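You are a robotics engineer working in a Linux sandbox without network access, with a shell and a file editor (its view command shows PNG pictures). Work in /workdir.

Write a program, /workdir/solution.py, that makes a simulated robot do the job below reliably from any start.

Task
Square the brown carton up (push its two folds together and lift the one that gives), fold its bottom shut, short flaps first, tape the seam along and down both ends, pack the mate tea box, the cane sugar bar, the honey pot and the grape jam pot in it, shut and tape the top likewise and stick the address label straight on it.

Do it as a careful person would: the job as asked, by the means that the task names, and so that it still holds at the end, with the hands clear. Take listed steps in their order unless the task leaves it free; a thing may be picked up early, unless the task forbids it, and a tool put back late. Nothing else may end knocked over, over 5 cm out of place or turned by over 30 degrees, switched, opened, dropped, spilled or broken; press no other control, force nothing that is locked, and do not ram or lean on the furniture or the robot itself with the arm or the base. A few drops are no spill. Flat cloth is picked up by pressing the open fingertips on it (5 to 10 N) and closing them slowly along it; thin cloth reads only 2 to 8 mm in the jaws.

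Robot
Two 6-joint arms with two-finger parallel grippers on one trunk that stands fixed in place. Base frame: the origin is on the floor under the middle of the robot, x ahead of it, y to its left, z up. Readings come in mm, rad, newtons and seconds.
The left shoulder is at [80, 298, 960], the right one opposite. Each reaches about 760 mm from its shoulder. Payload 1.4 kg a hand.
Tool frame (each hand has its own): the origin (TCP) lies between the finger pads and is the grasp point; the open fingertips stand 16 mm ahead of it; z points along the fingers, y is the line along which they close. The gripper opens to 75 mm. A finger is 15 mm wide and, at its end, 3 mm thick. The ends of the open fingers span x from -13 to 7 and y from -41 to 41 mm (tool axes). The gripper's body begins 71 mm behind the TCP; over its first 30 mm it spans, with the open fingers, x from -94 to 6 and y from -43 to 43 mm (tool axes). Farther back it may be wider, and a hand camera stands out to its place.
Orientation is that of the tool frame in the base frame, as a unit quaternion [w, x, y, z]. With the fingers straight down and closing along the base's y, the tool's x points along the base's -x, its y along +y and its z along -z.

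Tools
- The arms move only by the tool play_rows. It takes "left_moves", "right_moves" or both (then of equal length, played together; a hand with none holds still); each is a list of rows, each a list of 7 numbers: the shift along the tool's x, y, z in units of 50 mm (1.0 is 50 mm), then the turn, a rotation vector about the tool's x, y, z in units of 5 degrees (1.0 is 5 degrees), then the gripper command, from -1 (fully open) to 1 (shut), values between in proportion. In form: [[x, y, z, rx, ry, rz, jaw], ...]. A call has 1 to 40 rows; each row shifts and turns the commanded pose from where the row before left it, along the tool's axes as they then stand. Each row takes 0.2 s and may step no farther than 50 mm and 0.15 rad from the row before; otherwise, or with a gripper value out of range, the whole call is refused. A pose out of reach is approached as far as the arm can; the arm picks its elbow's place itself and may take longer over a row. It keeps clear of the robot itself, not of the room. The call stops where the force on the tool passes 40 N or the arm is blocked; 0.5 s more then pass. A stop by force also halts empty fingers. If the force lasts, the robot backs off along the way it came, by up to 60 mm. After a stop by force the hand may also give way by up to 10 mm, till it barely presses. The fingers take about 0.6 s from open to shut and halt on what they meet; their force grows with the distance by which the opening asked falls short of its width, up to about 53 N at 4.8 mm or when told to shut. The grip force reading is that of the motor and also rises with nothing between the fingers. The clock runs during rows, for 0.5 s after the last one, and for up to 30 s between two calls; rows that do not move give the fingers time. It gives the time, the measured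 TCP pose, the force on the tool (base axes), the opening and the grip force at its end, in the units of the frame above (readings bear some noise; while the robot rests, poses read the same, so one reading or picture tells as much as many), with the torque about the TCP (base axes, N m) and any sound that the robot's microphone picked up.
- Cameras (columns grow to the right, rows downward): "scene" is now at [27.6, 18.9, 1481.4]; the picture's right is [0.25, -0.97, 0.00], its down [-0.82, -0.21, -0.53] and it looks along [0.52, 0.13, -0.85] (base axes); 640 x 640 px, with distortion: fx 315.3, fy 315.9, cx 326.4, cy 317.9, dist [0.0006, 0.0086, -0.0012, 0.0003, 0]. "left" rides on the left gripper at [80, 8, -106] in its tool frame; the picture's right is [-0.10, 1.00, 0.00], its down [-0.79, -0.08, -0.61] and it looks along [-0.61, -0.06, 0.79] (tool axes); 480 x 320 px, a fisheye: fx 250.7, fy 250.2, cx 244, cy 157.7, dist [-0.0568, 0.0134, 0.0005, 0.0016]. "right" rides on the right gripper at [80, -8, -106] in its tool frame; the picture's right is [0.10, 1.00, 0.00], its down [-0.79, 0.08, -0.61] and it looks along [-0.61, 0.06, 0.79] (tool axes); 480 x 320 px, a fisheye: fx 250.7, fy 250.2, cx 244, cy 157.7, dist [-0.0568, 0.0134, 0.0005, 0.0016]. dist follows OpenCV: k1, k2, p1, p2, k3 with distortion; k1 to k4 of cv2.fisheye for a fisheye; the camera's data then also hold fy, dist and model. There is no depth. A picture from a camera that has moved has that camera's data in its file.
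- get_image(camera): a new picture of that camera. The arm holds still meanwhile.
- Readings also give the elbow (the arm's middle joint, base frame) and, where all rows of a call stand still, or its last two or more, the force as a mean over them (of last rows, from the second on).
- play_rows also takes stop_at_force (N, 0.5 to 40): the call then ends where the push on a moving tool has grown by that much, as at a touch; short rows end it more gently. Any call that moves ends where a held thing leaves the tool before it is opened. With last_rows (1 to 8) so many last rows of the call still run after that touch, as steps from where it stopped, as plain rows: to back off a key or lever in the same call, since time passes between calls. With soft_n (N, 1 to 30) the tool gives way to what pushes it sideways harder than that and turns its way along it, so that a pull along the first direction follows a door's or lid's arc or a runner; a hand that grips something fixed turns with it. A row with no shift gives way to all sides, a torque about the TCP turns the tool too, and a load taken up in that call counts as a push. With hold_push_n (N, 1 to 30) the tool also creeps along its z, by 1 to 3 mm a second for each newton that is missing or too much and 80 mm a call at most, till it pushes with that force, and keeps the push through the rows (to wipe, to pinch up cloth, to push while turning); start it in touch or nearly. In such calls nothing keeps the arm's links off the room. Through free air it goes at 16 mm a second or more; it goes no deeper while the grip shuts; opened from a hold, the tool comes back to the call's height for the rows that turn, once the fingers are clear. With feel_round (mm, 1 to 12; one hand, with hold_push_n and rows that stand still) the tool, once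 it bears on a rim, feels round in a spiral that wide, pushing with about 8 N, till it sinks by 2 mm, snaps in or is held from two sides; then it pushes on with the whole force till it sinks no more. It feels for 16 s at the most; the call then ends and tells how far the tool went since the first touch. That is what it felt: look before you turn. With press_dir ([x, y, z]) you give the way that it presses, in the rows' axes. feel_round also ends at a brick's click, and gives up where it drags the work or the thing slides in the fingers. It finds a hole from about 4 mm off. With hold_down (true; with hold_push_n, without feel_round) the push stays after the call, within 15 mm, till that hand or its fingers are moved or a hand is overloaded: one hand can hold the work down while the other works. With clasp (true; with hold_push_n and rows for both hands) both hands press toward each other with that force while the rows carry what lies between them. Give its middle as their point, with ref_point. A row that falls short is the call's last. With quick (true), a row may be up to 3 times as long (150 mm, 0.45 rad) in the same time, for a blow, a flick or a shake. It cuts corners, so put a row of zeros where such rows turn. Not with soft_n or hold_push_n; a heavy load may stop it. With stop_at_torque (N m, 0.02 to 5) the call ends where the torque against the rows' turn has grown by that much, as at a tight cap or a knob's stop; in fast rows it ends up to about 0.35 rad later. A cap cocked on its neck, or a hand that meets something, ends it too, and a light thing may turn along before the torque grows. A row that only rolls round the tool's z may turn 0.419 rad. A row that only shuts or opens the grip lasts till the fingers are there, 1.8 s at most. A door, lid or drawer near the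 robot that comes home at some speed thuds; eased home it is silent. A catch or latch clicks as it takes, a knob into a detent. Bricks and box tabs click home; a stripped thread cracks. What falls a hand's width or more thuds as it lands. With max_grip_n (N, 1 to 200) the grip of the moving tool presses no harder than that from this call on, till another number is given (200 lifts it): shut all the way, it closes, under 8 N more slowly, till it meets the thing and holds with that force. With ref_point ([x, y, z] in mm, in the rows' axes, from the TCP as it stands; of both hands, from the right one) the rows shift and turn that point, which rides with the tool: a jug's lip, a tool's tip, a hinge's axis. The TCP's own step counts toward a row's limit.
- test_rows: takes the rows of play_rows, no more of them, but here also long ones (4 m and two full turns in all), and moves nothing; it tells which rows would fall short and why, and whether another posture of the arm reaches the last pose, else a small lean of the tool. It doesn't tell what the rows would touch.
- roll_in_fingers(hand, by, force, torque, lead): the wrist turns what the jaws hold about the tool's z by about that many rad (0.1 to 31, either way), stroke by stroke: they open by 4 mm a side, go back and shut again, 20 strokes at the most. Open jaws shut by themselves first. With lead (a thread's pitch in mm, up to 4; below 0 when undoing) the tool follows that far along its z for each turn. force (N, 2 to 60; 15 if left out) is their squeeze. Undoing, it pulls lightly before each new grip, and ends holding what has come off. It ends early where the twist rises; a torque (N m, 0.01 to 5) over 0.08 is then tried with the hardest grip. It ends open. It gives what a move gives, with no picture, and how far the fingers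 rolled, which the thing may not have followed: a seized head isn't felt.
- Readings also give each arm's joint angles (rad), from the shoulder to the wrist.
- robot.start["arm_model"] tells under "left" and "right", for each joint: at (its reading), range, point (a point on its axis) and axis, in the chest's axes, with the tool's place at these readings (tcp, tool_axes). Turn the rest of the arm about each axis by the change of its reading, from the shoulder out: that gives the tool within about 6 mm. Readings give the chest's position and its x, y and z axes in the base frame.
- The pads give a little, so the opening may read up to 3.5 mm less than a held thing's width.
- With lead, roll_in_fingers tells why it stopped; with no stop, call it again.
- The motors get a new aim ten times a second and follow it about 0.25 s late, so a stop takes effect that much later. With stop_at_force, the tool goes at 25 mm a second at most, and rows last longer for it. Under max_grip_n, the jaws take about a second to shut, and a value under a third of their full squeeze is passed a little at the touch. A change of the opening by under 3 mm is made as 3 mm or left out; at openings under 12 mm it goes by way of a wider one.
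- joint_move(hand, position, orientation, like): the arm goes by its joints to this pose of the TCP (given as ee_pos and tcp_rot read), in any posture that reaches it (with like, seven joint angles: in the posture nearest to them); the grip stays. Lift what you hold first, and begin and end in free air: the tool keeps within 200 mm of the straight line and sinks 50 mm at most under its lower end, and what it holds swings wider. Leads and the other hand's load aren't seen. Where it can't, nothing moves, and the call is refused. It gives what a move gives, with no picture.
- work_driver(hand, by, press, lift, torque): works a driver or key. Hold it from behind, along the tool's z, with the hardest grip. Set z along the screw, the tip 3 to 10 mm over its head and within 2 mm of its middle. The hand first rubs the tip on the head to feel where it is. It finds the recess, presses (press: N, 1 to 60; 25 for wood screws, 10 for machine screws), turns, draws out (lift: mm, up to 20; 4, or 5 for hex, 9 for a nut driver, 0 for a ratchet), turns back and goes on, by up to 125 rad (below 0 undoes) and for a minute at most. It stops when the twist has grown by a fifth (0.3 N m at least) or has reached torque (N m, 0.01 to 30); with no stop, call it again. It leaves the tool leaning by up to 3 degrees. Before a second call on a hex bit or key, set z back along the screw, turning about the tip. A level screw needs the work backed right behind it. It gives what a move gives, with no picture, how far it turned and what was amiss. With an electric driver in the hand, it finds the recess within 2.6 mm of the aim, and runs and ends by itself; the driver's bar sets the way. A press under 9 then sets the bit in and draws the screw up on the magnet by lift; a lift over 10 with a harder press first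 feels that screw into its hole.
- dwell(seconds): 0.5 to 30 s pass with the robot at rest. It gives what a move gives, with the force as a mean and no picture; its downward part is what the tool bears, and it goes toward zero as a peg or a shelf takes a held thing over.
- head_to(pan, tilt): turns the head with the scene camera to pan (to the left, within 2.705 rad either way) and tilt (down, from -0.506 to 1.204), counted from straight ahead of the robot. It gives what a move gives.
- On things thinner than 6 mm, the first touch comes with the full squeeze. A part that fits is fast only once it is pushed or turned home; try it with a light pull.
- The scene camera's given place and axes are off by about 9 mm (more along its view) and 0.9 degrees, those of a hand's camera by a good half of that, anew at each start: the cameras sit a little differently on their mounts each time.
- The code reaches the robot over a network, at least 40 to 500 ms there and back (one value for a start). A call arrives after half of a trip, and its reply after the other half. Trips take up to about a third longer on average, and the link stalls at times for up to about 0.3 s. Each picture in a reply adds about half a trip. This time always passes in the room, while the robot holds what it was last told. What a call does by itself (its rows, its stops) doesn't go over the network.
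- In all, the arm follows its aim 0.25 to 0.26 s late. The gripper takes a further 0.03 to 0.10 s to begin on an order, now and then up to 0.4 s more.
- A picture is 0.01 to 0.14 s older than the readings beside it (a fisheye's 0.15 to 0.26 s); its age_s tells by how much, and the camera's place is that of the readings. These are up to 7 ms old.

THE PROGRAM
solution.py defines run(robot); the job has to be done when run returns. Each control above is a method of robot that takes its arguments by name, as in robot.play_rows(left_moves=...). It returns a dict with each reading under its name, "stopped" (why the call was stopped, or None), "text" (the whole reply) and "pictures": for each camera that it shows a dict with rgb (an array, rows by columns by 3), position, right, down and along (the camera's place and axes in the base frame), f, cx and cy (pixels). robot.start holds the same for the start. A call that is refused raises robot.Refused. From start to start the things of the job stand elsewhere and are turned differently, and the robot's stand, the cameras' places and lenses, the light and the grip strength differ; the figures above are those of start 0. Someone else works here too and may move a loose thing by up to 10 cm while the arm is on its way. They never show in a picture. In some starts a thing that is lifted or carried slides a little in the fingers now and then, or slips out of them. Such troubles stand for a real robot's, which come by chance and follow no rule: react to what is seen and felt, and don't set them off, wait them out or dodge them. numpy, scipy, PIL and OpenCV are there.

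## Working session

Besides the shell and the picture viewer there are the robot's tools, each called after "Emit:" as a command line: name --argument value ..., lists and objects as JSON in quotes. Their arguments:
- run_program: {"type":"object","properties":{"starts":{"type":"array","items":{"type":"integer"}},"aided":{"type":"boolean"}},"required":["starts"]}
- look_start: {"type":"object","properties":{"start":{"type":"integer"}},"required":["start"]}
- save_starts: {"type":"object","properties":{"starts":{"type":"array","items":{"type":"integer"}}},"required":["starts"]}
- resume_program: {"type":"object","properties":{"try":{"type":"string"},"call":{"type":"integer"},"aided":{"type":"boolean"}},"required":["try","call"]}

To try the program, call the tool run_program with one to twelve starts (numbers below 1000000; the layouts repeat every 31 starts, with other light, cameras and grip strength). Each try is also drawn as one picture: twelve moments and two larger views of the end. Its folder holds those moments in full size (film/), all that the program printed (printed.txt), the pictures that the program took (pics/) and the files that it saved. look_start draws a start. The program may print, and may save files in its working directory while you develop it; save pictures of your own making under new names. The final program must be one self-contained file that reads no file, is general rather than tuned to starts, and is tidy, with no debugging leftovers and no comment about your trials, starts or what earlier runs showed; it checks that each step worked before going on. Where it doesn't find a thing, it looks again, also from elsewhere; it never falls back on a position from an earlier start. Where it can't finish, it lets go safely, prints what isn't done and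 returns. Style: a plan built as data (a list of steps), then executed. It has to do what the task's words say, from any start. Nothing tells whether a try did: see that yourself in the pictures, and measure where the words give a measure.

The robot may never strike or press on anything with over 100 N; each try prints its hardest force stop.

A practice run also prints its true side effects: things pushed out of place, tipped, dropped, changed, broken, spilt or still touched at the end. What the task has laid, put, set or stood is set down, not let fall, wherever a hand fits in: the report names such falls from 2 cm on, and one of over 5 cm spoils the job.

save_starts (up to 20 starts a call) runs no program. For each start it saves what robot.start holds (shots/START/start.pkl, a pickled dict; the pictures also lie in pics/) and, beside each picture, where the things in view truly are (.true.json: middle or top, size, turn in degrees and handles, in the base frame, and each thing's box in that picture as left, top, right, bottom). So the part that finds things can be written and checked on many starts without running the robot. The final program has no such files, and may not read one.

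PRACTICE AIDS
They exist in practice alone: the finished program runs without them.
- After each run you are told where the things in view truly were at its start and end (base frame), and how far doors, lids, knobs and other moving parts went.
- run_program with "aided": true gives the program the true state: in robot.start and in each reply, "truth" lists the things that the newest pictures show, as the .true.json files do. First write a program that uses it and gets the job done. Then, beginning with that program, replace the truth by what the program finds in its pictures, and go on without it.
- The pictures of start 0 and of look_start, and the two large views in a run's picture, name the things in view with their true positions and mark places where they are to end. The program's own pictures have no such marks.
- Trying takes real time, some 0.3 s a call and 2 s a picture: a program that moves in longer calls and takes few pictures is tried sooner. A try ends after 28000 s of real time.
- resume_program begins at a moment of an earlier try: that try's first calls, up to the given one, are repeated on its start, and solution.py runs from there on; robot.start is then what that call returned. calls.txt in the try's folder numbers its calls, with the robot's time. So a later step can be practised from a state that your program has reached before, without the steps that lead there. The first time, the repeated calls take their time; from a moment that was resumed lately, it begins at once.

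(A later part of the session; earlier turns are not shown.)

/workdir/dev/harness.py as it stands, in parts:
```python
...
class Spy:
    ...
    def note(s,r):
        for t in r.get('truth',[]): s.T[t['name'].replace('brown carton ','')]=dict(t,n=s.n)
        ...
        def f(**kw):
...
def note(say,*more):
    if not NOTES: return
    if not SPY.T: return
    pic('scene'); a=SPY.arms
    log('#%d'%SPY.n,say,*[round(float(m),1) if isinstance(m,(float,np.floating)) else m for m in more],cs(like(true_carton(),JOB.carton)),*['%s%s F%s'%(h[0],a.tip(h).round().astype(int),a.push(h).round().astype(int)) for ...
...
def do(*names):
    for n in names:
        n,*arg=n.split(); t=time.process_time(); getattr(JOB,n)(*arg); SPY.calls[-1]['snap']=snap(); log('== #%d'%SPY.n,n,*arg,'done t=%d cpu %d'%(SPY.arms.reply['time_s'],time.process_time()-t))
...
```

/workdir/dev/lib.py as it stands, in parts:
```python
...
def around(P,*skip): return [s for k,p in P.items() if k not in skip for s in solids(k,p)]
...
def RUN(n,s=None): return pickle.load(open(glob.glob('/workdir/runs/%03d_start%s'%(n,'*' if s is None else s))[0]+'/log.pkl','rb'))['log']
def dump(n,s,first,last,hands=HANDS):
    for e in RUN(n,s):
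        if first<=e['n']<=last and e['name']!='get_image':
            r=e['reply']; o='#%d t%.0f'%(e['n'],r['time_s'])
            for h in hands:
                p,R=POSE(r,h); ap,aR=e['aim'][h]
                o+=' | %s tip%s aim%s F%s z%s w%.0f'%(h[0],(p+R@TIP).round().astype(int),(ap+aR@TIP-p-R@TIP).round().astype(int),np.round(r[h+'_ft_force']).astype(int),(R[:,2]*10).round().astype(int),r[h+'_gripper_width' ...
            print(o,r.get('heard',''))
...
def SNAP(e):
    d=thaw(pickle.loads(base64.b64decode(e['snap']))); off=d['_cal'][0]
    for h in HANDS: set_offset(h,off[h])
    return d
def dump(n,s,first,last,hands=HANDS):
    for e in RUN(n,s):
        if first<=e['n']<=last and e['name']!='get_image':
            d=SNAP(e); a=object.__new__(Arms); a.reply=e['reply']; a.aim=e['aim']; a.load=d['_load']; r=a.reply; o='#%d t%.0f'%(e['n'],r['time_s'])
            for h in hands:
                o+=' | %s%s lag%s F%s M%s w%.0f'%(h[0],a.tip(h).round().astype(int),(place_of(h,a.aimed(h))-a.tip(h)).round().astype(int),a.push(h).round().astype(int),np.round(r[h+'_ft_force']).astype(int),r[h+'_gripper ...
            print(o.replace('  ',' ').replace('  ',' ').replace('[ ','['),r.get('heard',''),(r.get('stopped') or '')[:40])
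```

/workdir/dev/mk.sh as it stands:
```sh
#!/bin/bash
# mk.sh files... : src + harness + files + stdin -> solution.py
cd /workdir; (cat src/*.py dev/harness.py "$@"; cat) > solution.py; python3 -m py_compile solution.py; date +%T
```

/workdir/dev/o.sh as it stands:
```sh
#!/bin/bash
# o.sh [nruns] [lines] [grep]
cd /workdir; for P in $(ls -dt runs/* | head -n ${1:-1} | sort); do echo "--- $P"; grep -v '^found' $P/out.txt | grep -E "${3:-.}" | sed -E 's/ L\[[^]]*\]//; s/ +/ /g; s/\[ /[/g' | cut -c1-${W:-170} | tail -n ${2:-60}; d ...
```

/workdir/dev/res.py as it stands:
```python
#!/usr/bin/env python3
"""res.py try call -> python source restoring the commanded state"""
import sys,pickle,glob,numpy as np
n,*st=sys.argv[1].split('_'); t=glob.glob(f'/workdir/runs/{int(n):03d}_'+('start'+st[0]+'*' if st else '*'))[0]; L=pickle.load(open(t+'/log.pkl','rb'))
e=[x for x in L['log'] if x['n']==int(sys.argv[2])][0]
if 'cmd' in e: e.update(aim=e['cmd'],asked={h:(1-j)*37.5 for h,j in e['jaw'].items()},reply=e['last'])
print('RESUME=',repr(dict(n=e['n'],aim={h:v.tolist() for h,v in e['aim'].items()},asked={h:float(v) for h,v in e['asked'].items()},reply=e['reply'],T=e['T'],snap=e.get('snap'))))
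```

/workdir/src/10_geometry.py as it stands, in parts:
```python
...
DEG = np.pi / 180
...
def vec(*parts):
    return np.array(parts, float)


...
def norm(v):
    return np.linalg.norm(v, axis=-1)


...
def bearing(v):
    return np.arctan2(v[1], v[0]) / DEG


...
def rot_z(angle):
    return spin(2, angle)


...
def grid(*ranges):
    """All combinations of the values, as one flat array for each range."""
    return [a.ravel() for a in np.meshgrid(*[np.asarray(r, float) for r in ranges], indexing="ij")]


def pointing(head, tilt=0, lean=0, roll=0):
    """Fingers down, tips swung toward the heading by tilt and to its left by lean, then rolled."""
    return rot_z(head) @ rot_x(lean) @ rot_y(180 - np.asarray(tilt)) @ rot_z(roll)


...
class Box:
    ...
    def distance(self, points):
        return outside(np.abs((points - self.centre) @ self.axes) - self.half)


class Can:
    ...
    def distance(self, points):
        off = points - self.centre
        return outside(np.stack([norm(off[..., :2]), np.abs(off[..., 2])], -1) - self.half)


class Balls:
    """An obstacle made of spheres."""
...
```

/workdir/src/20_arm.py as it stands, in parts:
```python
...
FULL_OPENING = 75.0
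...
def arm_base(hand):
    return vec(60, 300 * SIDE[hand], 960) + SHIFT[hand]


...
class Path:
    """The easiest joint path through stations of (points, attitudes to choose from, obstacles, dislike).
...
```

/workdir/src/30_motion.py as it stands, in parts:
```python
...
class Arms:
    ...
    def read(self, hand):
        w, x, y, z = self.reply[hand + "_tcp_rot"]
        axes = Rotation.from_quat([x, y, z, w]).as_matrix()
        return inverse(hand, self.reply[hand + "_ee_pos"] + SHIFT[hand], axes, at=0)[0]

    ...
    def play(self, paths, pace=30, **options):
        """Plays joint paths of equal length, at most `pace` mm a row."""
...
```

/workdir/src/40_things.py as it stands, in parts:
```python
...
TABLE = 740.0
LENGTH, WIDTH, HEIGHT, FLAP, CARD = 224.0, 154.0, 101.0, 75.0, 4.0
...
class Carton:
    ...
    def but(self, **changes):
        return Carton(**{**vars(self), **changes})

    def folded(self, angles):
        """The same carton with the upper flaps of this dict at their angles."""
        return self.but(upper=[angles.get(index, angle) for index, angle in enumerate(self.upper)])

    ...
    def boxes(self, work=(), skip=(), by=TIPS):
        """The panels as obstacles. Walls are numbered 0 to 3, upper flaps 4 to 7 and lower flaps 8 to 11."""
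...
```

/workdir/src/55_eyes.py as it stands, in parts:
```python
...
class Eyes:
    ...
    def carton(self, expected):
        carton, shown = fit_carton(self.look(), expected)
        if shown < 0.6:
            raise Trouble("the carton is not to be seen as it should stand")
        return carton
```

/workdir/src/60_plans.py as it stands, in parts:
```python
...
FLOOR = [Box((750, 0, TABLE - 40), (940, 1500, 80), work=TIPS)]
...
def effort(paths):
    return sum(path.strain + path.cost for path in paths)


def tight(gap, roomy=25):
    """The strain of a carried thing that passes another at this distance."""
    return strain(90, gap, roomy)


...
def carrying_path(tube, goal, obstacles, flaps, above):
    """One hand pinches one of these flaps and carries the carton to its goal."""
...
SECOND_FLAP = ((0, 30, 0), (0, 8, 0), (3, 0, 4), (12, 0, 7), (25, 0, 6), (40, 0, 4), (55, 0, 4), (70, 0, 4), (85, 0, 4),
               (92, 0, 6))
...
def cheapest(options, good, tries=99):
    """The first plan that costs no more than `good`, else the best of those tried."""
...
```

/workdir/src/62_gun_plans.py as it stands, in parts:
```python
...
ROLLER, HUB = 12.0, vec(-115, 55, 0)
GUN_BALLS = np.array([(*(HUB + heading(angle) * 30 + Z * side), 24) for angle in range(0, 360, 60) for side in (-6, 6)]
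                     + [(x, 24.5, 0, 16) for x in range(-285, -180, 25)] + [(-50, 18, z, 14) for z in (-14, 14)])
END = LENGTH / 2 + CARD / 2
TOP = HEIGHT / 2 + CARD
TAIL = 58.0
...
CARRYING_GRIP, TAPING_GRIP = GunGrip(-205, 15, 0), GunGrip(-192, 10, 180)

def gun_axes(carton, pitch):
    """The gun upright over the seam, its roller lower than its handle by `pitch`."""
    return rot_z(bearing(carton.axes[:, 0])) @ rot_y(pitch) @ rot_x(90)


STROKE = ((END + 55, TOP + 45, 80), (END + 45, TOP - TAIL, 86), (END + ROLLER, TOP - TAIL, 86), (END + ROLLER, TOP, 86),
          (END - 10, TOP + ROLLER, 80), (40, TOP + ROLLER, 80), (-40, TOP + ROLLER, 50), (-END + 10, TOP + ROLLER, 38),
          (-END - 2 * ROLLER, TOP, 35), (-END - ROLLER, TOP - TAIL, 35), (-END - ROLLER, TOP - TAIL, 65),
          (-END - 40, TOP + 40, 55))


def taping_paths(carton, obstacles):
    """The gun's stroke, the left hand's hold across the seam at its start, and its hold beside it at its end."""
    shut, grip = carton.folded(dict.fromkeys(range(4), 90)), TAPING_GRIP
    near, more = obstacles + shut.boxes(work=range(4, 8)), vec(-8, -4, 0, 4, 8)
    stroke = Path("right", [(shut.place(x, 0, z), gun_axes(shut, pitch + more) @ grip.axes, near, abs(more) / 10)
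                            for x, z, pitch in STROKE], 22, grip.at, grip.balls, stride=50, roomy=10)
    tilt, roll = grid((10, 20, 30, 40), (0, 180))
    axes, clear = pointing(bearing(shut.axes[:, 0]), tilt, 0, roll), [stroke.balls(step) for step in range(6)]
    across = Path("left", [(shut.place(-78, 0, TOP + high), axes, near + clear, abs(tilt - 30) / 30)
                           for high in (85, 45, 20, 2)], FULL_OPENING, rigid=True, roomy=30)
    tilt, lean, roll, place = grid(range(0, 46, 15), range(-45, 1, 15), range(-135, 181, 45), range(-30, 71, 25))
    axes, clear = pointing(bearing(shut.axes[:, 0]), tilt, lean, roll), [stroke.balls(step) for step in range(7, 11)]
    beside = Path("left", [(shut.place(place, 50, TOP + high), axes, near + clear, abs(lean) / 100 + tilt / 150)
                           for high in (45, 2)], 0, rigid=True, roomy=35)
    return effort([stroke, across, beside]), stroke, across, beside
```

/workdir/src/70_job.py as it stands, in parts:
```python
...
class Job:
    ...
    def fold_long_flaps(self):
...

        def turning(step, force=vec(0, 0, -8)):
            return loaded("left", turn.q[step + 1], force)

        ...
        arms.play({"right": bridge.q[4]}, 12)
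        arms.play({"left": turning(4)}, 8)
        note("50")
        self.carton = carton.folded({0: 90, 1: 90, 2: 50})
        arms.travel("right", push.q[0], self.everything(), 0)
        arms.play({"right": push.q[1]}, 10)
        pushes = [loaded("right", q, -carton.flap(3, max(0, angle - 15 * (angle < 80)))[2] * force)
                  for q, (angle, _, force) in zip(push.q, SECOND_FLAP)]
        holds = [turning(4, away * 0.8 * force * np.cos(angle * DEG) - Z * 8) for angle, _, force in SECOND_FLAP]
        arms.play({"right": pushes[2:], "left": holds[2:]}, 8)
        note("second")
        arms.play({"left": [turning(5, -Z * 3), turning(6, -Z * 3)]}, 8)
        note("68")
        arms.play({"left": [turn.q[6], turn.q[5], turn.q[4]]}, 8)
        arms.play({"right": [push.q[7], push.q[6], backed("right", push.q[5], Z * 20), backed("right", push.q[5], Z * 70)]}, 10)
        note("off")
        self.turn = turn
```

Emit:
resume_program --try "067_start9" --call 86 --aided true

```text
start 9: the program ran to its end; ended at 370 s after 52 calls; force stops 0; side effects: farm carton back bottom is still touched; farm carton front bottom is still touched; picture: runs/068_start9/film.png
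truly, at the start (base frame, mm): brown carton middle [511.0, 56.0, 742.0], turned -91.0 degrees; mate tea box middle [577.0, 256.0, 761.0], turned 130.0 degrees; brown carton inside top [467.0, 57.0, 818.0], turned -91.0 degrees; cane sugar bar middle [481.0, 406.0, 758.0], turned -27.0 degrees; honey pot middle [482.0, -279.0, 763.0], turned -140.0 degrees; grape jam pot middle [574.0, -274.0, 763.0], turned -95.0 degrees; address label middle [693.0, 267.0, 815.0], turned -103.0 degrees; brown carton back bottom flap middle [420.0, -92.0, 751.0], turned to 0.0 degrees (shut 90.0, open 0.0); brown carton front bottom flap middle [423.0, 58.0, 742.0], turned to 0.0 degrees (shut 90.0, open 0.0); brown carton left bottom flap middle [427.0, 93.0, 748.0], turned to 0.0 degrees (shut 90.0, open 0.0); brown carton back wall middle [509.0, -93.0, 751.0], turned to 178.0 degrees (shut 90.0, open 0.0); brown carton left wall middle [512.0, 92.0, 748.0], turned to 2.0 degrees (shut 90.0, open 0.0); brown carton back top flap middle [597.0, -95.0, 751.0], turned to 0.0 degrees (shut 90.0, open 0.0)
truly, at the end (base frame, mm): brown carton middle [424.0, -45.0, 867.0], turned -59.0 degrees; mate tea box middle [556.0, 285.0, 761.0], turned 106.0 degrees; brown carton inside top [487.0, -5.0, 916.0], turned -59.0 degrees; cane sugar bar middle [481.0, 406.0, 758.0], turned -27.0 degrees; honey pot middle [482.0, -279.0, 763.0], turned -140.0 degrees; grape jam pot middle [574.0, -274.0, 763.0], turned -95.0 degrees; address label middle [693.0, 267.0, 815.0], turned -103.0 degrees; brown carton front bottom flap middle [453.0, -26.0, 930.0], turned to 75.0 degrees (shut 90.0, open 0.0); brown carton left bottom flap middle [449.0, 58.0, 917.0], turned to 88.7 degrees (shut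 90.0, open 0.0); brown carton back bottom flap middle [527.0, 19.0, 949.0], turned to 49.0 degrees (shut 90.0, open 0.0); brown carton left wall middle [432.0, 91.0, 869.0], turned to 89.9 degrees (shut 90.0, open 0.0); brown carton back wall middle [555.0, 35.0, 875.0], turned to 90.1 degrees (shut 90.0, open 0.0); brown carton left top flap middle [436.0, 92.0, 785.0], turned to 0.3 degrees (shut 90.0, open 0.0); brown carton front top flap middle [429.0, -44.0, 779.0], turned to -0.5 degrees (shut 90.0, open 0.0); brown carton back top flap middle [559.0, 36.0, 786.0], turned to 1.3 degrees (shut 90.0, open 0.0); label feeder middle [718.0, 261.0, 777.0], turned -103.0 degrees
truly, parts that move: brown carton back bottom flap turns from 90 (shut) to 0 (open) degrees: 0 at the start, -1.5 to 50.1 on the way, 49 at the end; brown carton front bottom flap turns from 90 (shut) to 0 (open) degrees: 0 at the start, -1.5 to 75.2 on the way, 75 at the end; brown carton left bottom flap turns from 90 (shut) to 0 (open) degrees: 0 at the start, -1.3 to 131.9 on the way, 88.7 at the end; brown carton back wall turns from 90 (shut) to 0 (open) degrees: 178 at the start, 45 to 178 on the way, 90.1 at the end; brown carton left wall turns from 90 (shut) to 0 (open) degrees: 2 at the start, 2 to 135 on the way, 89.9 at the end; brown carton back top flap turns from 90 (shut) to 0 (open) degrees: 0 at the start, -0.7 to 1.4 on the way, 1.3 at the end; brown carton left top flap turns from 90 (shut) to 0 (open) degrees: 0 at the start, 0 to 0.3 on the way, 0.3 at the end; brown carton front top flap turns from 90 (shut) to 0 (open) degrees: 0 at the start, -0.9 to 2.1 on the way, -0.5 at the end
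CRASH
```

```bash
cd /workdir; dev/o.sh 1 50
```

```text
--- runs/068_start9
#92 shape 74.1 C[462 -28 867] yaw -72 up [0 0 57] corner 72 U[2 -1 1 0] l[424 82 967] F[1 0 -1] r[539 -132 960] F[0 0 1] 
#94 shape 93.6 C[463 -24 867] yaw -79 up [0 0 57] corner 90 U[1 -1 1 0] l[438 89 966] F[1 0 -1] r[526 -122 961] F[0 0 1] 
#96 shape 113.0 C[464 -19 867] yaw -88 up [0 0 57] corner 110 U[1 -1 1 0] l[454 94 966] F[0 0 -1] r[508 -110 961] F[-1 0 1] 
#98 shape 132.5 C[462 -15 866] yaw -95 up [0 0 57] corner 129 U[2 -1 1 0] l[468 97 966] F[1 0 -1] r[489 -97 961] F[-1 0 1] 
#100 shape 152.0 C[461 -11 867] yaw -93 up [0 0 57] corner 135 U[4 3 0 -1] l[466 98 966] F[3 0 -4] r[485 -87 962] F[-4 0 3] 
#102 shape 135.5 C[465 -10 870] yaw -91 up [-1 2 57] corner 132 U[0 3 -1 -1] l[462 99 966] F[2 0 -1] r[495 -90 967] F[-1 0 0] 
#104 shape 119.0 C[470 -10 872] yaw -83 up [-2 2 57] corner 118 U[-2 2 -1 -1] l[450 100 967] F[0 0 0] r[519 -92 969] F[-1 0 0] 
#106 shape 102.5 C[470 -8 870] yaw -73 up [-2 2 57] corner 101 U[-2 3 -1 -1] l[430 98 965] F[0 0 0] r[541 -91 968] F[-1 0 0] 
#108 shape 86.0 C[470 -8 870] yaw -63 up [-2 2 57] corner 85 U[-3 3 -1 -1] l[411 91 966] F[0 0 -1] r[561 -89 968] F[-1 -1 0] 
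#114 LOOK 0.97 C[469 -7 868] yaw -62 up [0 0 57] corner 84 U[-4 3 -6 4] ERR [-4 3 1] 0 -1 [-3 2 -4 6]
== #114 true_up done t=280 cpu 11
#119 short C[476 -7 866] yaw -61 up [0 0 57] corner 87 U[131 132 -2 -2] l[446 29 885] F[-1 1 -3] r[502 -50 885] F[1 0 -4] 
#124 LOOK 0.98 C[473 -6 868] yaw -60 up [0 0 57] corner 87 U[73 73 -5 0] ERR [-2 2 1] 0 -0 [-1 -2 -4 2]
== #124 fold_short_flaps done t=318 cpu 3
#130 bridge C[472 -10 866] yaw -61 up [0 0 57] corner 88 U[118 107 1 -1] l[494 111 971] F[1 -1 -1] r[430 42 904] F[-1 -1 -2] 
#132 42 C[473 -10 866] yaw -61 up [0 0 57] corner 88 U[118 107 42 -1] l[463 94 953] F[3 -1 -9] r[429 41 903] F[-1 -1 -2] 
#135 50 C[474 -9 867] yaw -61 up [0 0 57] corner 87 U[89 85 50 -2] l[459 92 947] F[2 -1 -8] r[417 35 1013] F[0 0 1] 
#138 STOP stopped in row 29 (left hand): the arm was blocked; the commanded pose is now the measured one
CRASH Trouble('an arm was stopped on its way') [('main', 1615), ('do', 1600), ('fold_long_flaps', 1494), ('play', 460)]
```

```bash
cd /workdir/dev; python3 -c "
from lib import *
dump(68,9,133,138)
"; cat > film.py <<'EOF'
import sys,glob,cv2,numpy as np
run=sorted(glob.glob('/workdir/runs/%s*'%sys.argv[1]))[-1]; fs=sorted(glob.glob(run+'/film/*.png')); print([f.split('/')[-1][:-4] for f in fs])
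ims=[cv2.imread(fs[int(k)]) for k in sys.argv[2:]]
ims=[cv2.resize(i[70:290,200:440],None,fx=2,fy=2,interpolation=cv2.INTER_CUBIC) for i in ims]
cv2.imwrite('/workdir/v/a.png',np.hstack(ims))
EOF
python3 film.py 068 -2 -1; ls ../runs/068_start9/pics | tail -4
```

```text
#133 t352 | l[463 94 953] lag[-35 17 -74] F[3 -1 -9] M[-2 1 8] w2 | r[416 36 1012] lag[-1 -2 6] F[0 -1 1] M[4 0 1] w9  
#134 t354 | l[459 92 947] lag[-34 17 -76] F[2 -1 -8] M[0 1 8] w2 | r[417 35 1013] lag[-2 -1 5] F[0 0 1] M[1 1 -1] w9  
#136 t361 | l[459 92 946] lag[-34 17 -76] F[2 -1 -8] M[0 0 8] w2 | r[372 -58 978] lag[-1 -1 2] F[-1 -1 1] M[1 1 0] w0  
#137 t362 | l[459 92 946] lag[-34 17 -76] F[2 -1 -8] M[-1 0 8] w2 | r[390 -49 978] lag[0 1 2] F[0 0 0] M[-1 0 0] w0  
#138 t370 | l[467 96 955] lag[-41 14 -84] F[-2 0 -8] M[0 0 0] w2 | r[473 -3 944] lag[-41 -26 -60] F[-2 0 -8] M[-1 -2 2] w0  stopped in row 29 (left hand): the arm w
['00_0s', '01_24s', '02_53s', '03_90s', '04_116s', '05_168s', '06_226s', '07_249s', '08_261s', '09_299s', '10_340s', '11_370s']
161_scene.json
161_scene.png
164_scene.json
164_scene.png
```

View /workdir/v/a.png

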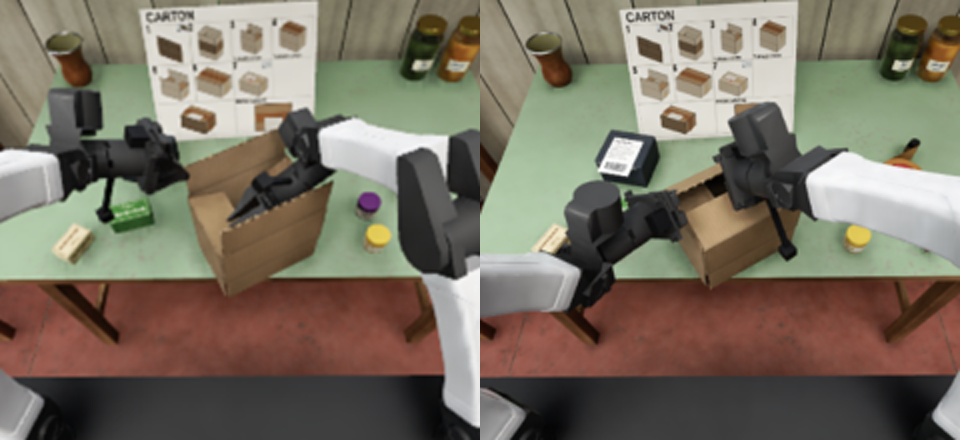

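```bash
cd /workdir; python3 - <<'EOF'
p='src/70_job.py'; s=open(p).read()
s=s.replace("def turning(step, force=vec(0, 0, -8)):","def turning(step, force=vec(0, 0, -6)):")
s=s.replace('''away * 0.8 * force * np.cos(angle * DEG) - Z * 8)''','''away * 0.6 * force * np.cos(angle * DEG) - Z * 6)''')
s=s.replace('''        arms.play({"right": pushes[2:], "left": holds[2:]}, 8)
        note("second")''','''        for k in range(2, len(pushes)):
            arms.play({"right": pushes[k], "left": holds[k]}, 8)
            note("second", SECOND_FLAP[k][0])''')
open(p,'w').write(s)
EOF
python3 dev/res.py 68_9 124 > dev/_r.py; dev/mk.sh dev/_r.py <<'EOF'
def main(a):
    do('fold_long_flaps')
EOF
```

```text
10:05:24
```

Emit:
resume_program --try "068_start9" --call 38 --aided true

```text
start 9: the program ran to its end; ended at 101 s after 1 calls; force stops 1, the hardest at 40 N; side effects: none; picture: runs/069_start9/film.png
truly, at the start (base frame, mm): brown carton middle [511.0, 56.0, 742.0], turned -91.0 degrees; mate tea box middle [577.0, 256.0, 761.0], turned 130.0 degrees; brown carton inside top [467.0, 57.0, 818.0], turned -91.0 degrees; cane sugar bar middle [481.0, 406.0, 758.0], turned -27.0 degrees; honey pot middle [482.0, -279.0, 763.0], turned -140.0 degrees; grape jam pot middle [574.0, -274.0, 763.0], turned -95.0 degrees; address label middle [693.0, 267.0, 815.0], turned -103.0 degrees; brown carton back bottom flap middle [420.0, -92.0, 751.0], turned to 0.0 degrees (shut 90.0, open 0.0); brown carton front bottom flap middle [423.0, 58.0, 742.0], turned to 0.0 degrees (shut 90.0, open 0.0); brown carton left bottom flap middle [427.0, 93.0, 748.0], turned to 0.0 degrees (shut 90.0, open 0.0); brown carton back wall middle [509.0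, -93.0, 751.0], turned to 178.0 degrees (shut 90.0, open 0.0); brown carton left wall middle [512.0, 92.0, 748.0], turned to 2.0 degrees (shut 90.0, open 0.0); brown carton back top flap middle [597.0, -95.0, 751.0], turned to 0.0 degrees (shut 90.0, open 0.0)
truly, at the end (base frame, mm): brown carton middle [511.0, 56.0, 742.0], turned -91.0 degrees; mate tea box middle [577.0, 256.0, 761.0], turned 130.0 degrees; brown carton inside top [467.0, 57.0, 818.0], turned -91.0 degrees; cane sugar bar middle [481.0, 406.0, 758.0], turned -27.0 degrees; honey pot middle [482.0, -279.0, 763.0], turned -140.0 degrees; grape jam pot middle [574.0, -274.0, 763.0], turned -95.0 degrees; address label middle [693.0, 267.0, 815.0], turned -103.0 degrees; brown carton left wall middle [512.0, 92.0, 748.0], turned to 2.0 degrees (shut 90.0, open 0.0); brown carton left bottom flap middle [427.0, 93.0, 748.0], turned to 0.0 degrees (shut 90.0, open 0.0); brown carton right wall middle [508.0, -129.0, 744.0], turned to 2.0 degrees (shut 90.0, open 0.0); brown carton right bottom flap middle [423.0, -127.0, 744.0], turned to -0.0 degrees (shut 90.0, open 0.0); brown carton front bottom flap middle [423.0, 58.0, 742.0], turned to 0.0 degrees (shut 90.0, open 0.0); brown carton back wall middle [509.0, -93.0, 751.0], turned to 178.0 degrees (shut 90.0, open 0.0); brown carton back bottom flap middle [420.0, -92.0, 751.0], turned to 0.0 degrees (shut 90.0, open 0.0); brown carton left top flap middle [597.0, 90.0, 748.0], turned to 0.0 degrees (shut 90.0, open 0.0); brown carton front top flap middle [600.0, 55.0, 742.0], turned to 0.0 degrees (shut 90.0, open 0.0)
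truly, parts that move: brown carton back bottom flap turns from 90 (shut) to 0 (open) degrees: 0 at the start, 0 to 0 on the way, 0 at the end; brown carton front bottom flap turns from 90 (shut) to 0 (open) degrees: 0 at the start, 0 to 0 on the way, 0 at the end; brown carton left bottom flap turns from 90 (shut) to 0 (open) degrees: 0 at the start, 0 to 0 on the way, 0 at the end; brown carton back wall turns from 90 (shut) to 0 (open) degrees: 178 at the start, 178 to 178 on the way, 178 at the end; brown carton left wall turns from 90 (shut) to 0 (open) degrees: 2 at the start, 2 to 2 on the way, 2 at the end; brown carton back top flap turns from 90 (shut) to 0 (open) degrees: 0 at the start, 0 to 0 on the way, 0 at the end; brown carton left top flap turns from 90 (shut) to 0 (open) degrees: 0 at the start, 0 to 0 on the way, 0 at the end; brown carton front top flap turns from 90 (shut) to 0 (open) degrees: 0 at the start, 0 to 0 on the way, 0 at the end
CRASH
```

```bash
cd /workdir; dev/o.sh 1 50; head -3 runs/068_start9/calls.txt; tail -3 runs/068_start9/calls.txt
```

```text
--- runs/069_start9
#125 STOP stopped in row 4 (left hand): the force on the tool passed its limit at 40 N (the readings are from after the stop); the commanded pose is now the measured one
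CRASH Trouble('an arm was stopped on its way') [('fold_long_flaps', 1477), ('begin', 525), ('travel', 510), ('play', 460)]
1 2.0 s play_rows
2 5.3 s play_rows
3 6.7 s head_to
136 360.8 s play_rows
137 362.2 s play_rows
138 369.5 s play_rows
```

Emit:
resume_program --try "068_start9" --call 124 --aided true

```text
start 9: the program ran to its end; ended at 400 s after 34 calls; force stops 0; side effects: farm carton back bottom is still touched; picture: runs/070_start9/film.png
truly, at the start (base frame, mm): brown carton middle [511.0, 56.0, 742.0], turned -91.0 degrees; mate tea box middle [577.0, 256.0, 761.0], turned 130.0 degrees; brown carton inside top [467.0, 57.0, 818.0], turned -91.0 degrees; cane sugar bar middle [481.0, 406.0, 758.0], turned -27.0 degrees; honey pot middle [482.0, -279.0, 763.0], turned -140.0 degrees; grape jam pot middle [574.0, -274.0, 763.0], turned -95.0 degrees; address label middle [693.0, 267.0, 815.0], turned -103.0 degrees; brown carton back bottom flap middle [420.0, -92.0, 751.0], turned to 0.0 degrees (shut 90.0, open 0.0); brown carton front bottom flap middle [423.0, 58.0, 742.0], turned to 0.0 degrees (shut 90.0, open 0.0); brown carton left bottom flap middle [427.0, 93.0, 748.0], turned to 0.0 degrees (shut 90.0, open 0.0); brown carton back wall middle [509.0, -93.0, 751.0], turned to 178.0 degrees (shut 90.0, open 0.0); brown carton left wall middle [512.0, 92.0, 748.0], turned to 2.0 degrees (shut 90.0, open 0.0); brown carton back top flap middle [597.0, -95.0, 751.0], turned to 0.0 degrees (shut 90.0, open 0.0)
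truly, at the end (base frame, mm): brown carton middle [412.0, -49.0, 866.0], turned -60.0 degrees; mate tea box middle [556.0, 285.0, 761.0], turned 106.0 degrees; brown carton inside top [478.0, -10.0, 911.0], turned -60.0 degrees; cane sugar bar middle [481.0, 406.0, 758.0], turned -27.0 degrees; honey pot middle [482.0, -279.0, 763.0], turned -140.0 degrees; grape jam pot middle [574.0, -274.0, 763.0], turned -95.0 degrees; address label middle [693.0, 267.0, 815.0], turned -103.0 degrees; brown carton left bottom flap middle [442.0, 54.0, 916.0], turned to 86.6 degrees (shut 90.0, open 0.0); brown carton left wall middle [423.0, 87.0, 866.0], turned to 90.2 degrees (shut 90.0, open 0.0); brown carton front bottom flap middle [437.0, -34.0, 942.0], turned to 49.1 degrees (shut 90.0, open 0.0); brown carton back bottom flap middle [522.0, 16.0, 945.0], turned to 43.2 degrees (shut 90.0, open 0.0); brown carton back wall middle [545.0, 29.0, 867.0], turned to 89.8 degrees (shut 90.0, open 0.0); brown carton right bottom flap middle [515.0, -74.0, 915.0], turned to 87.1 degrees (shut 90.0, open 0.0); brown carton left top flap middle [423.0, 87.0, 782.0], turned to 0.3 degrees (shut 90.0, open 0.0); brown carton back top flap middle [544.0, 28.0, 778.0], turned to 0.8 degrees (shut 90.0, open 0.0); brown carton front top flap middle [413.0, -48.0, 778.0], turned to 1.8 degrees (shut 90.0, open 0.0)
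truly, parts that move: brown carton back bottom flap turns from 90 (shut) to 0 (open) degrees: 0 at the start, -1.5 to 67.5 on the way, 43.2 at the end; brown carton front bottom flap turns from 90 (shut) to 0 (open) degrees: 0 at the start, -1.5 to 86.1 on the way, 49.1 at the end; brown carton left bottom flap turns from 90 (shut) to 0 (open) degrees: 0 at the start, -1.3 to 131.9 on the way, 86.6 at the end; brown carton back wall turns from 90 (shut) to 0 (open) degrees: 178 at the start, 45 to 178 on the way, 89.8 at the end; brown carton left wall turns from 90 (shut) to 0 (open) degrees: 2 at the start, 2 to 135 on the way, 90.2 at the end; brown carton back top flap turns from 90 (shut) to 0 (open) degrees: 0 at the start, -0.6 to 5.2 on the way, 0.8 at the end; brown carton right bottom flap turns from 90 (shut) to 0 (open) degrees: -0 at the start, -2.6 to 131.1 on the way, 87.1 at the end; brown carton right wall turns from 90 (shut) to 0 (open) degrees: 54.1 at the start, 53.9 to 135 on the way, 90.2 at the end
```

```bash
cd /workdir; dev/o.sh 1 50
```

```text
--- runs/070_start9
#130 bridge C[472 -10 866] yaw -61 up [0 0 57] corner 88 U[119 108 1 -1] l[494 110 971] F[1 -1 -1] r[431 42 903] F[-1 -2 -2] 
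#132 42 C[473 -9 867] yaw -61 up [0 0 57] corner 88 U[119 108 42 -2] l[464 94 954] F[3 -1 -7] r[429 41 902] F[-1 -1 -2] 
#135 50 C[474 -9 867] yaw -61 up [0 0 57] corner 87 U[89 85 49 -2] l[460 91 948] F[2 0 -6] r[417 35 1013] F[0 -1 0] 
#139 second 3 C[474 -9 867] yaw -60 up [0 0 57] corner 88 U[89 85 50 5] l[458 90 947] F[0 -2 -6] r[408 -38 988] F[2 1 0] 
#141 second 12 C[478 -8 868] yaw -59 up [0 1 57] corner 88 U[88 86 50 12] l[459 91 947] F[-2 -2 -6] r[423 -29 996] F[4 2 0] 
#143 second 25 C[483 -6 868] yaw -58 up [-1 1 57] corner 88 U[88 86 50 18] l[461 94 947] F[-3 -2 -5] r[434 -25 992] F[4 2 -2] 
#145 second 40 C[484 -5 868] yaw -58 up [-1 1 57] corner 89 U[88 86 50 28] l[462 95 946] F[-2 -2 -5] r[446 -18 986] F[4 3 -5] 
#147 second 55 C[484 -5 867] yaw -58 up [-1 1 57] corner 89 U[88 87 50 40] l[462 95 946] F[-2 -1 -5] r[457 -11 976] F[3 2 -6] 
#149 second 70 C[483 -6 867] yaw -58 up [-1 1 57] corner 90 U[87 88 50 53] l[461 95 946] F[-1 -1 -5] r[465 -6 965] F[3 2 -6] 
#151 second 85 C[482 -7 867] yaw -59 up [-1 0 57] corner 90 U[88 88 50 68] l[461 95 946] F[0 -1 -6] r[469 -3 949] F[0 0 -6] 
#153 second 92 C[480 -9 866] yaw -59 up [0 0 57] corner 91 U[89 89 51 81] l[461 94 947] F[0 0 -6] r[467 -6 932] F[-2 -1 -6] 
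#155 68 C[477 -10 866] yaw -60 up [0 0 57] corner 91 U[89 89 68 84] l[452 89 933] F[2 -1 -3] r[464 -8 929] F[-1 0 -6] 
#158 off C[478 -10 867] yaw -60 up [0 0 57] corner 90 U[87 87 43 49] l[466 95 955] F[0 0 0] r[438 -23 1034] F[-1 -1 1] 
== #158 fold_long_flaps done t=398 cpu 11
```

```bash
cd /workdir; for r in 048 052 053; do d=$(ls -d runs/${r}_*); echo "== $d"; awk '/^def main/{f=1} f' $d/solution.py | cut -c1-330; cut -c1-150 $d/out.txt | tail -22; done
```

```text
== runs/048_start5
def main(a):
    o=true_obstacles(['red tape gun']); c=true_carton(); o+=c.boxes(); p,R=true_gun()
    nat,rev=grip_of(0,15,-205),grip_of(1,10,-192)
    by=next(b for b in range(0,90,5) if gq(rev,*swung(p,R,b))[1]>8); log('swing',by,gq(nat,p,R)[1],gq(nat,*swung(p,R,by))[1])
    gb=lambda p,R:[Balls(p+GUN_BALLS[:,:3]@R.T,GUN_BALLS[:,3])]
    take_gun(a,nat,p,R,o+gb(p,R))
    W=[swung(p+Z*z,R,b) for z,b in ((15,0),(15,by/2),(15,by))]; a.play({'right':[gq(nat,*w)[0] for w in W]},12); pic('scene'); gun_log(a,nat,'up')
    a.play({'right':gq(nat,*swung(p-Z*2,R,by))[0]},8); drop_gun(a); pic('scene'); p1,R1=true_gun(); log(p1-swung(p,R,by)[0],bearing(R1[:,0]))
    if a.reply['time_s']<500: p1,R1=swung(p,R,by)
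    take_gun(a,rev,p1,R1,o+gb(p1,R1)); a.play({'right':[gq(rev,p1+Z*z,R1)[0] for z in (40,100)]},12); pic('scene'); gun_log(a,rev,'rev')
    P=stroke_path('right',rev,c.but(upper=[90]*4),o[:-12]+c.but(upper=[90]*4).boxes()); log(P.strain,P.picks)
swing 30 54.88928600243986 25.642477656392884
gun width 22.0
#199 up roller [ 659. -491.  787.] al 0 lean 90 F [-0.2  0.1  0.3] w 21.6 truth-model [-0.  0. -7.]
[ 1.3 10.   0. ] 37.0
gun width 22.0
#209 rev roller [ 661. -481.  863.] al 0 lean 89 F [-0.4 -0.4  0.4] w 21.6 truth-model [-7.  3. -6.]
2.0409390485030974 [1, 0, 1, 1, 2, 3, 3, 3, 3, 3, 0]
== runs/052_start5
def main(a):
    o=true_obstacles(['red tape gun']); c=true_carton(); g=a.load['right']=grip_of(1,10,-192); L=114; top=54.5
    c=Carton(c.centre,rot_z(bearing(c.axes[:,0])),[90]*4); ql=a.joints('left'); v=c.axes[:,0]
    S=Stroke(a,g,c,calibrate(a,g)); log(S.off@c.axes)
    hold=lambda f:loaded('left',ql,-Z*16+v*f)
    S.go([(L+25,top-55,88),(L+8,top-55,88)],'touch'); x=S.now()[0]
    for k,f in enumerate((2,3,4,5,6)):
        S.go([(x,top-55,88,-X*f)]*3,'press %.1f'%f,hold(f)); x=S.now()[0]
        if a.reply.get('heard'): break
    pic('left'); pic('scene')
    for z in (-40,-25,-10):
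        S.go([(x,top+z,88,-X*f+Z)],'up',hold(f)); x=S.now()[0]
    pic('scene')
    S.go([(x,top+3,88,-X*2),(x-6,top+14,82)],'above',hold(1)); pic('left')
    S.go([(L-6,top+14,78),(L-10,top+6,75)],'down',hold(1)); z=S.now()[2]
    S.go([(L-10,z,75,-Z*6)],'press',hold(1),look=True); z=S.now()[2]
    for x in (80,55,30): S.go([(x,z,75,-Z*6-X*1)],'top',hold(1)); z=S.now()[2]
    a.relax('left'); a.shift('left',Z*60-v*40); a.park('left',o+c.boxes())
    for x,al in ((0,65),(-35,55)): S.go([(x,z,al,-Z*5-X*1)],'top'); z=S.now()[2]
    pic('scene')
[ 6.8  3.9 13.2]
#218 touch [126.   1.   0.] F [-0.1  0.6 -0.5]  
#219 press 2.0 [124.  -0.  -2.] F [-1.8 -0.3  0. ]  
#220 press 3.0 [123.  -1.  -2.] F [-2.9  0.1 -0.4]  
#221 press 4.0 [122.  -1.  -2.] F [-3.8  0.1 -0.5]  
#222 press 5.0 [120.  -1.  -2.] F [-4.9  0.2 -0.5]  
#223 press 6.0 [119.  -0.  -2.] F [-5.9  0.1 -0.5]  
#226 up [119.  -2.  10.] F [-6.  -0.7  1.4] rip 
#227 up [119.  -1.  26.] F [-5.9 -0.5  1.2] rip 
#228 up [119.  -1.  41.] F [-5.9 -0.5  1.1] rip 
#230 above [112.   4.  70.] F [ 0.3 -0.9  0.4]  
#232 down [105.   4.  64.] F [ 0.1 -0.6  0.2]  
#234 press [105.  -2.  59.] F [-0.3 -1.3 -5.1] rip C[452 -20 866] yaw -53 up [ 0  0 57] corner 89 U[90 90 90 90] L[0 0 0 1]
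#235 top [80.  0. 59.] F [-1.  -0.9 -5.6] rip 
#236 top [55.  1. 59.] F [-1.1 -1.1 -5.4] rip 
#237 top [30.  1. 60.] F [-1.  -1.6 -5. ] rip 
#241 top [-5. -0. 60.] F [-0.3 -0.1 -4.9] rip, rip 
#242 top [-40.   1.  60.] F [-0.6 -0.5 -4.5] rip 
== runs/053_start5
def main(a):
    o=true_obstacles(['red tape gun']); g=a.load['right']=grip_of(1,10,-192); L=114; top=54.5
    c=Carton(vec(452,-20,866),rot_z(-53),[90]*4); v=c.axes[:,0]
    S=Stroke(a,g,c,c.axes@vec(6.8,3.9,13.2)); z=S.now()[2]
    S.go([(-72,z,40,-Z*5-X*1)],'top'); z=S.now()[2]
    o+=c.boxes(work=[4,5,6,7]); p=steady_path(c,o+[Balls(*body('right',gun_q(g,c,x,z,al),22,g.balls)) for x,z,al in ((-70,66,40),(-126,0,25),(-126,0,50))]); log(p.strain,p.choice)
    a.travel('left',p.q[0],o,0); a.play({'left':p.q[1]},8); ql=a.joints('left'); hold=lambda f:loaded('left',ql,-Z*14-v*f)
    a.play({'left':hold(0)},8)
    S.go([(-100,z,32,-Z*5-X*1)],'top',look=True); z=S.now()[2]
    S.go([(-108,z+3,30,-X*1),(-135,z+3,25,-X),(-138,top-25,20,-Z)],'round',look=True); pic('left')
    S.go([(-125,top-25,20)],'touch'); x=S.now()[0]
    S.go([(x,top-25,20,X*4-Z)],'press',hold(4)); x=S.now()[0]
    S.go([(x,top-45,20,X*5-Z)],'down',hold(5)); x=S.now()[0]
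    S.go([(x,top-60,20,X*5-Z)],'down',hold(5),look=True); x=S.now()[0]; pic('left')
    for al in (35,45,55,62,70):
        S.go([(x,top-60,al,X*5-Z)],'tilt %d'%al,hold(5)); x=S.now()[0]
        if 'snap' in a.reply.get('heard',''): break
    pic('scene'); pic('left')
#244 top [-76.   3.  61.] F [-1.2 -1.4 -4. ] rip, rip 
26.162810310674377 [ 30. -15.  45. -20.]
#247 SHORT left  row 9 (row 9: the arm would meet the other arm; short by 6.0 mm and 0.017 rad)
#248 SHORT right row 1 (row 1: the arm would meet the other arm; short by 5.0 mm and 0.017 rad)
#249 top [-76.   3.  61.] F [ 1.1  0.5 -4.4]  C[452 -19 866] yaw -53 up [ 0  0 57] corner 89 U[90 90 90 90] L[0 0 0 1]
#250 SHORT right row 1 (row 1: the arm would meet the other arm; short by 6.0 mm and 0.017 rad)
#251 round [-76.   3.  61.] F [ 1.1  0.5 -4.4]  C[452 -19 866] yaw -53 up [ 0  0 57] corner 89 U[90 90 90 90] L[0 0 0 1]
#253 SHORT right row 1 (row 1: the arm would meet the other arm; short by 5.0 mm and 0.017 rad)
#253 touch [-76.   3.  61.] F [ 1.1  0.5 -4.4]  
#254 press [-56. -10.  62.] F [ 1.9  0.5 -3.9] rip 
#255 STOP stopped in row 6 (left hand): the arm was blocked (hand on something outside); the commanded pose is now the measured one
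#255 down [-30. -18.  64.] F [ 1.3  0.5 -2.7] snap 
#257 down [  7. -19.  58.] F [ 2.3  0.6 -9.3]  C[452 -21 866] yaw -53 up [ 0  0 57] corner 89 U[90 90 90 90] L[0 0 0 1]
#259 tilt 35 [20. -7. 44.] F [  9.4   3.2 -12.9]  
#260 tilt 45 [ 4. 14. 32.] F [  7.9   1.  -10.5]  
#261 tilt 55 [60.  4. 49.] F [-0.9 -3.  -7. ]  
#262 tilt 62 [130.  11.  53.] F [-4.5 -7.4 -1.5]  
#263 tilt 70 [187. -14.  -5.] F [-1.6 -4.4  2.5]  
```

```bash
cd /workdir; python3 - <<'EOF'
p='src/62_gun_plans.py'; s=open(p).read()
s=s.replace('''def gun_axes(carton, pitch):''','''def gun_path(grip, stops, obstacles):
    """The right hand's path as it holds the gun level at these stops of a pose on the table and a height over it."""
    return Path("right", [(vec(*pose[:2], TABLE + 29 + high) - rot_z(pose[2]) @ HUB, rot_z(pose[2]) @ grip.axes, obstacles, 0)
                          for pose, high in stops], 50, grip.at, stride=60, roomy=10)


def swing_plan(home, obstacles):
    """A pose near the gun's own in which the hand can take it both ways round."""
    def plan(pose):
        paths = [gun_path(grip, [(pose, 70), (pose, 0)], obstacles) for grip in (CARRYING_GRIP, TAPING_GRIP)]
        balls = Balls((GUN_BALLS[:, :3] - HUB) @ rot_z(pose[2]).T + vec(*pose[:2], TABLE + 29), GUN_BALLS[:, 3])
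        room = min((thing.distance(balls.centres) - balls.radii).min() for thing in obstacles)
        return effort(paths) + tight(room) + norm(pose - home) / 100, pose

    return cheapest((plan(home + vec(x, y, turn)) for x, y, turn in zip(*grid((0, 25), (0, -25, 25), range(30, 71, 10)))), 0.6)


def gun_axes(carton, pitch):''')
a=s.index('STROKE = ')
s=s[:a]+'''STROKE = ((END + 55, TOP + 45, 80), (END + 45, TOP - TAIL, 86), (END + ROLLER, TOP - TAIL, 86), (END + ROLLER, TOP, 86),
          (END - 10, TOP + ROLLER, 80), (40, TOP + ROLLER, 80), (-40, TOP + ROLLER, 50), (-END + 10, TOP + ROLLER, 38),
          (-END - 2 * ROLLER, TOP, 35), (-END - ROLLER, TOP - TAIL, 35), (-END - ROLLER, TOP - TAIL, 65),
          (-END - 40, TOP + 40, 55))


def taping_paths(carton, obstacles):
    """The gun's stroke, the left hand's hold across the seam at its start, and its hold beside it at its end."""
    shut, grip = carton.folded(dict.fromkeys(range(4), 90)), TAPING_GRIP
    near, more = obstacles + shut.boxes(work=range(4, 8)), vec(-8, -4, 0, 4, 8)
    stroke = Path("right", [(shut.place(x, 0, z), gun_axes(shut, pitch + more) @ grip.axes, near, abs(more) / 10)
                            for x, z, pitch in STROKE], 22, grip.at, grip.balls, stride=50, roomy=10)
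    stroke.pitches = [pitch + more[pick] for (_, _, pitch), pick in zip(STROKE, stroke.picks)]
    tilt, roll = grid((10, 20, 30, 40), (0, 180))
    axes, clear = pointing(bearing(shut.axes[:, 0]), tilt, 0, roll), [stroke.balls(step) for step in range(6)]
    gap = FLAP / 2 * (np.sin(carton.upper[3] * DEG) - np.sin(carton.upper[2] * DEG))
    across = Path("left", [(shut.place(-78, gap * part, TOP + high), axes, near + clear, abs(tilt - 30) / 30)
                           for high, part in ((90, 1), (45, 1), (20, 0.3), (2, 0))], FULL_OPENING, rigid=True, roomy=30)
    tilt, lean, roll, place = grid(range(0, 46, 15), range(-45, 1, 15), range(-135, 181, 45), range(-30, 71, 25))
    axes, clear = pointing(bearing(shut.axes[:, 0]), tilt, lean, roll), [stroke.balls(step) for step in range(7, 11)]
    beside = Path("left", [(shut.place(place, 50, TOP + high), axes, near + clear, abs(lean) / 100 + tilt / 150)
                           for high in (45, 2)], 0, rigid=True, roomy=35)
    return effort([stroke, across, beside]), stroke, across, beside


def taping_place(carton, things):
    """The place near this one where the shut carton is taped most easily."""
    places = [carton.but(centre=vec(x, y, carton.centre[2]), axes=rot_z(bearing(vec(x, y, 0) - arm_base("left")) + turn))
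              for x, y, turn in zip(*grid(range(450, 531, 20), range(-70, 31, 25), (0, 6)))]
    places.sort(key=lambda place: tight(place.room(things), 60) + norm(place.centre - carton.centre) / 150)
    return cheapest(((taping_paths(place, FLOOR + things)[0] + tight(place.room(things)), place) for place in places), 4, 14)
'''
open(p,'w').write(s)
EOF
cd dev; cat > _t.py <<'EOF'
from lib import *
e=RUN(70,9)[-1]; d=SNAP(e); c=d['carton']; things=around(d['poses'])
c=c.folded({0:87,1:87,2:40,3:49})
for z in (866,795):
 for x,y in ((450,-20),(470,-20),(490,-20),(470,-60),(490,20),(520,-40)):
  o=''
  for turn in (-24,-12,-6,0,6,12):
    p=c.but(centre=vec(x,y,z),axes=rot_z(bearing(vec(x,y,0)-arm_base('left'))+turn),lower=[90*(z<800)]*4); r=taping_paths(p,FLOOR+things)
    o+=' | %4.1f %4.1f %4.1f'%tuple(min(99,k.strain) for k in r[1:])
  print(z,x,y,o)
t=time.time(); cost,pl=taping_place(c,things); print(cost,pl.centre,bearing(pl.axes[:,0]),time.time()-t)
t=time.time(); r=carrying_path(c,pl,things,[2,3],0); print(r[0],r[1].hand,r[1].picks[0],r[1].strain,time.time()-t)
print(swing_plan(d['poses']['gun'],around(d['poses'],'gun')),d['poses']['gun'])
EOF
OMP_NUM_THREADS=1 python3 _t.py
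```

```text
866 450 -20  |  0.0  0.9 33.9 |  0.0  0.9 26.3 |  0.0  0.9 24.6 |  0.0  0.9  2.4 |  0.0  0.9  1.3 |  0.3  0.9  0.9
866 470 -20  |  0.0  0.9 35.2 |  0.0  0.9 25.5 |  0.0  0.9 24.0 |  0.0  0.9  2.4 |  0.0  0.9  1.3 |  0.0  0.9  0.9
866 490 -20  |  0.0  0.9 35.8 |  0.0  0.9 26.4 |  0.0  0.9 24.2 |  0.0  0.9  2.4 |  0.0  0.9  1.3 |  0.0  0.9  1.2
866 470 -60  |  0.0  0.9 36.4 |  0.0  0.9 26.9 |  0.0  0.9 23.9 |  0.0  0.9  2.4 |  0.0  0.9  1.3 |  0.0  0.9  1.2
866 490 20  |  0.0  0.9 33.6 |  0.0  0.9 25.2 |  0.0  0.9 23.9 |  0.0  0.9  2.4 |  0.2  0.9  1.3 |  0.0  0.9  0.9
866 520 -40  |  0.0  0.9 38.0 |  0.0  0.9 29.0 |  0.0  0.9 23.8 |  0.0  0.9  2.4 |  0.0  0.9  1.3 |  0.0  0.9  1.2
795 450 -20  |  0.0  0.9 32.6 |  0.0  0.9 23.9 |  0.0  0.9  2.0 |  0.1  0.9  2.1 |  0.0  0.9  1.2 |  0.3  0.9  0.9
795 470 -20  |  0.0  0.9 32.7 |  0.0  0.9  2.2 |  0.0  0.9  2.0 |  0.0  0.9  1.4 |  0.0  0.9  1.2 |  0.2  0.9  0.9
795 490 -20  |  0.0  0.9 31.6 |  0.0  0.9  2.2 |  0.0  0.9  1.3 |  0.0  0.9  1.3 |  0.0  0.9  1.2 |  0.0  0.9  0.9
795 470 -60  |  0.0  0.9 31.5 |  0.0  0.9  2.5 |  0.0  0.9  1.3 |  0.0  0.9  1.3 |  0.0  0.9  1.2 |  0.0  0.9  0.9
795 490 20  |  0.0  0.9 32.4 |  0.0  0.9  2.7 |  0.0  0.9  2.1 |  0.0  0.9  1.8 |  0.0  0.9  1.2 |  0.1  0.9  0.9
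795 520 -40  |  0.0  0.9 31.2 |  0.0  0.9 23.9 |  0.0  0.9  2.0 |  0.0  0.9  1.3 |  0.1  0.9  1.2 |  0.0  0.9  1.2
3.9784733422027605 [470.  -20.  867.5] -31.387756684784854 1.3860316276550293
0.7593340914008152 left 110 0.005444886650475906 0.4376058578491211
(np.float64(372.8355780142797), array([ 637.1, -379.7,   40.4])) [ 637.1 -404.7    0.4]
```

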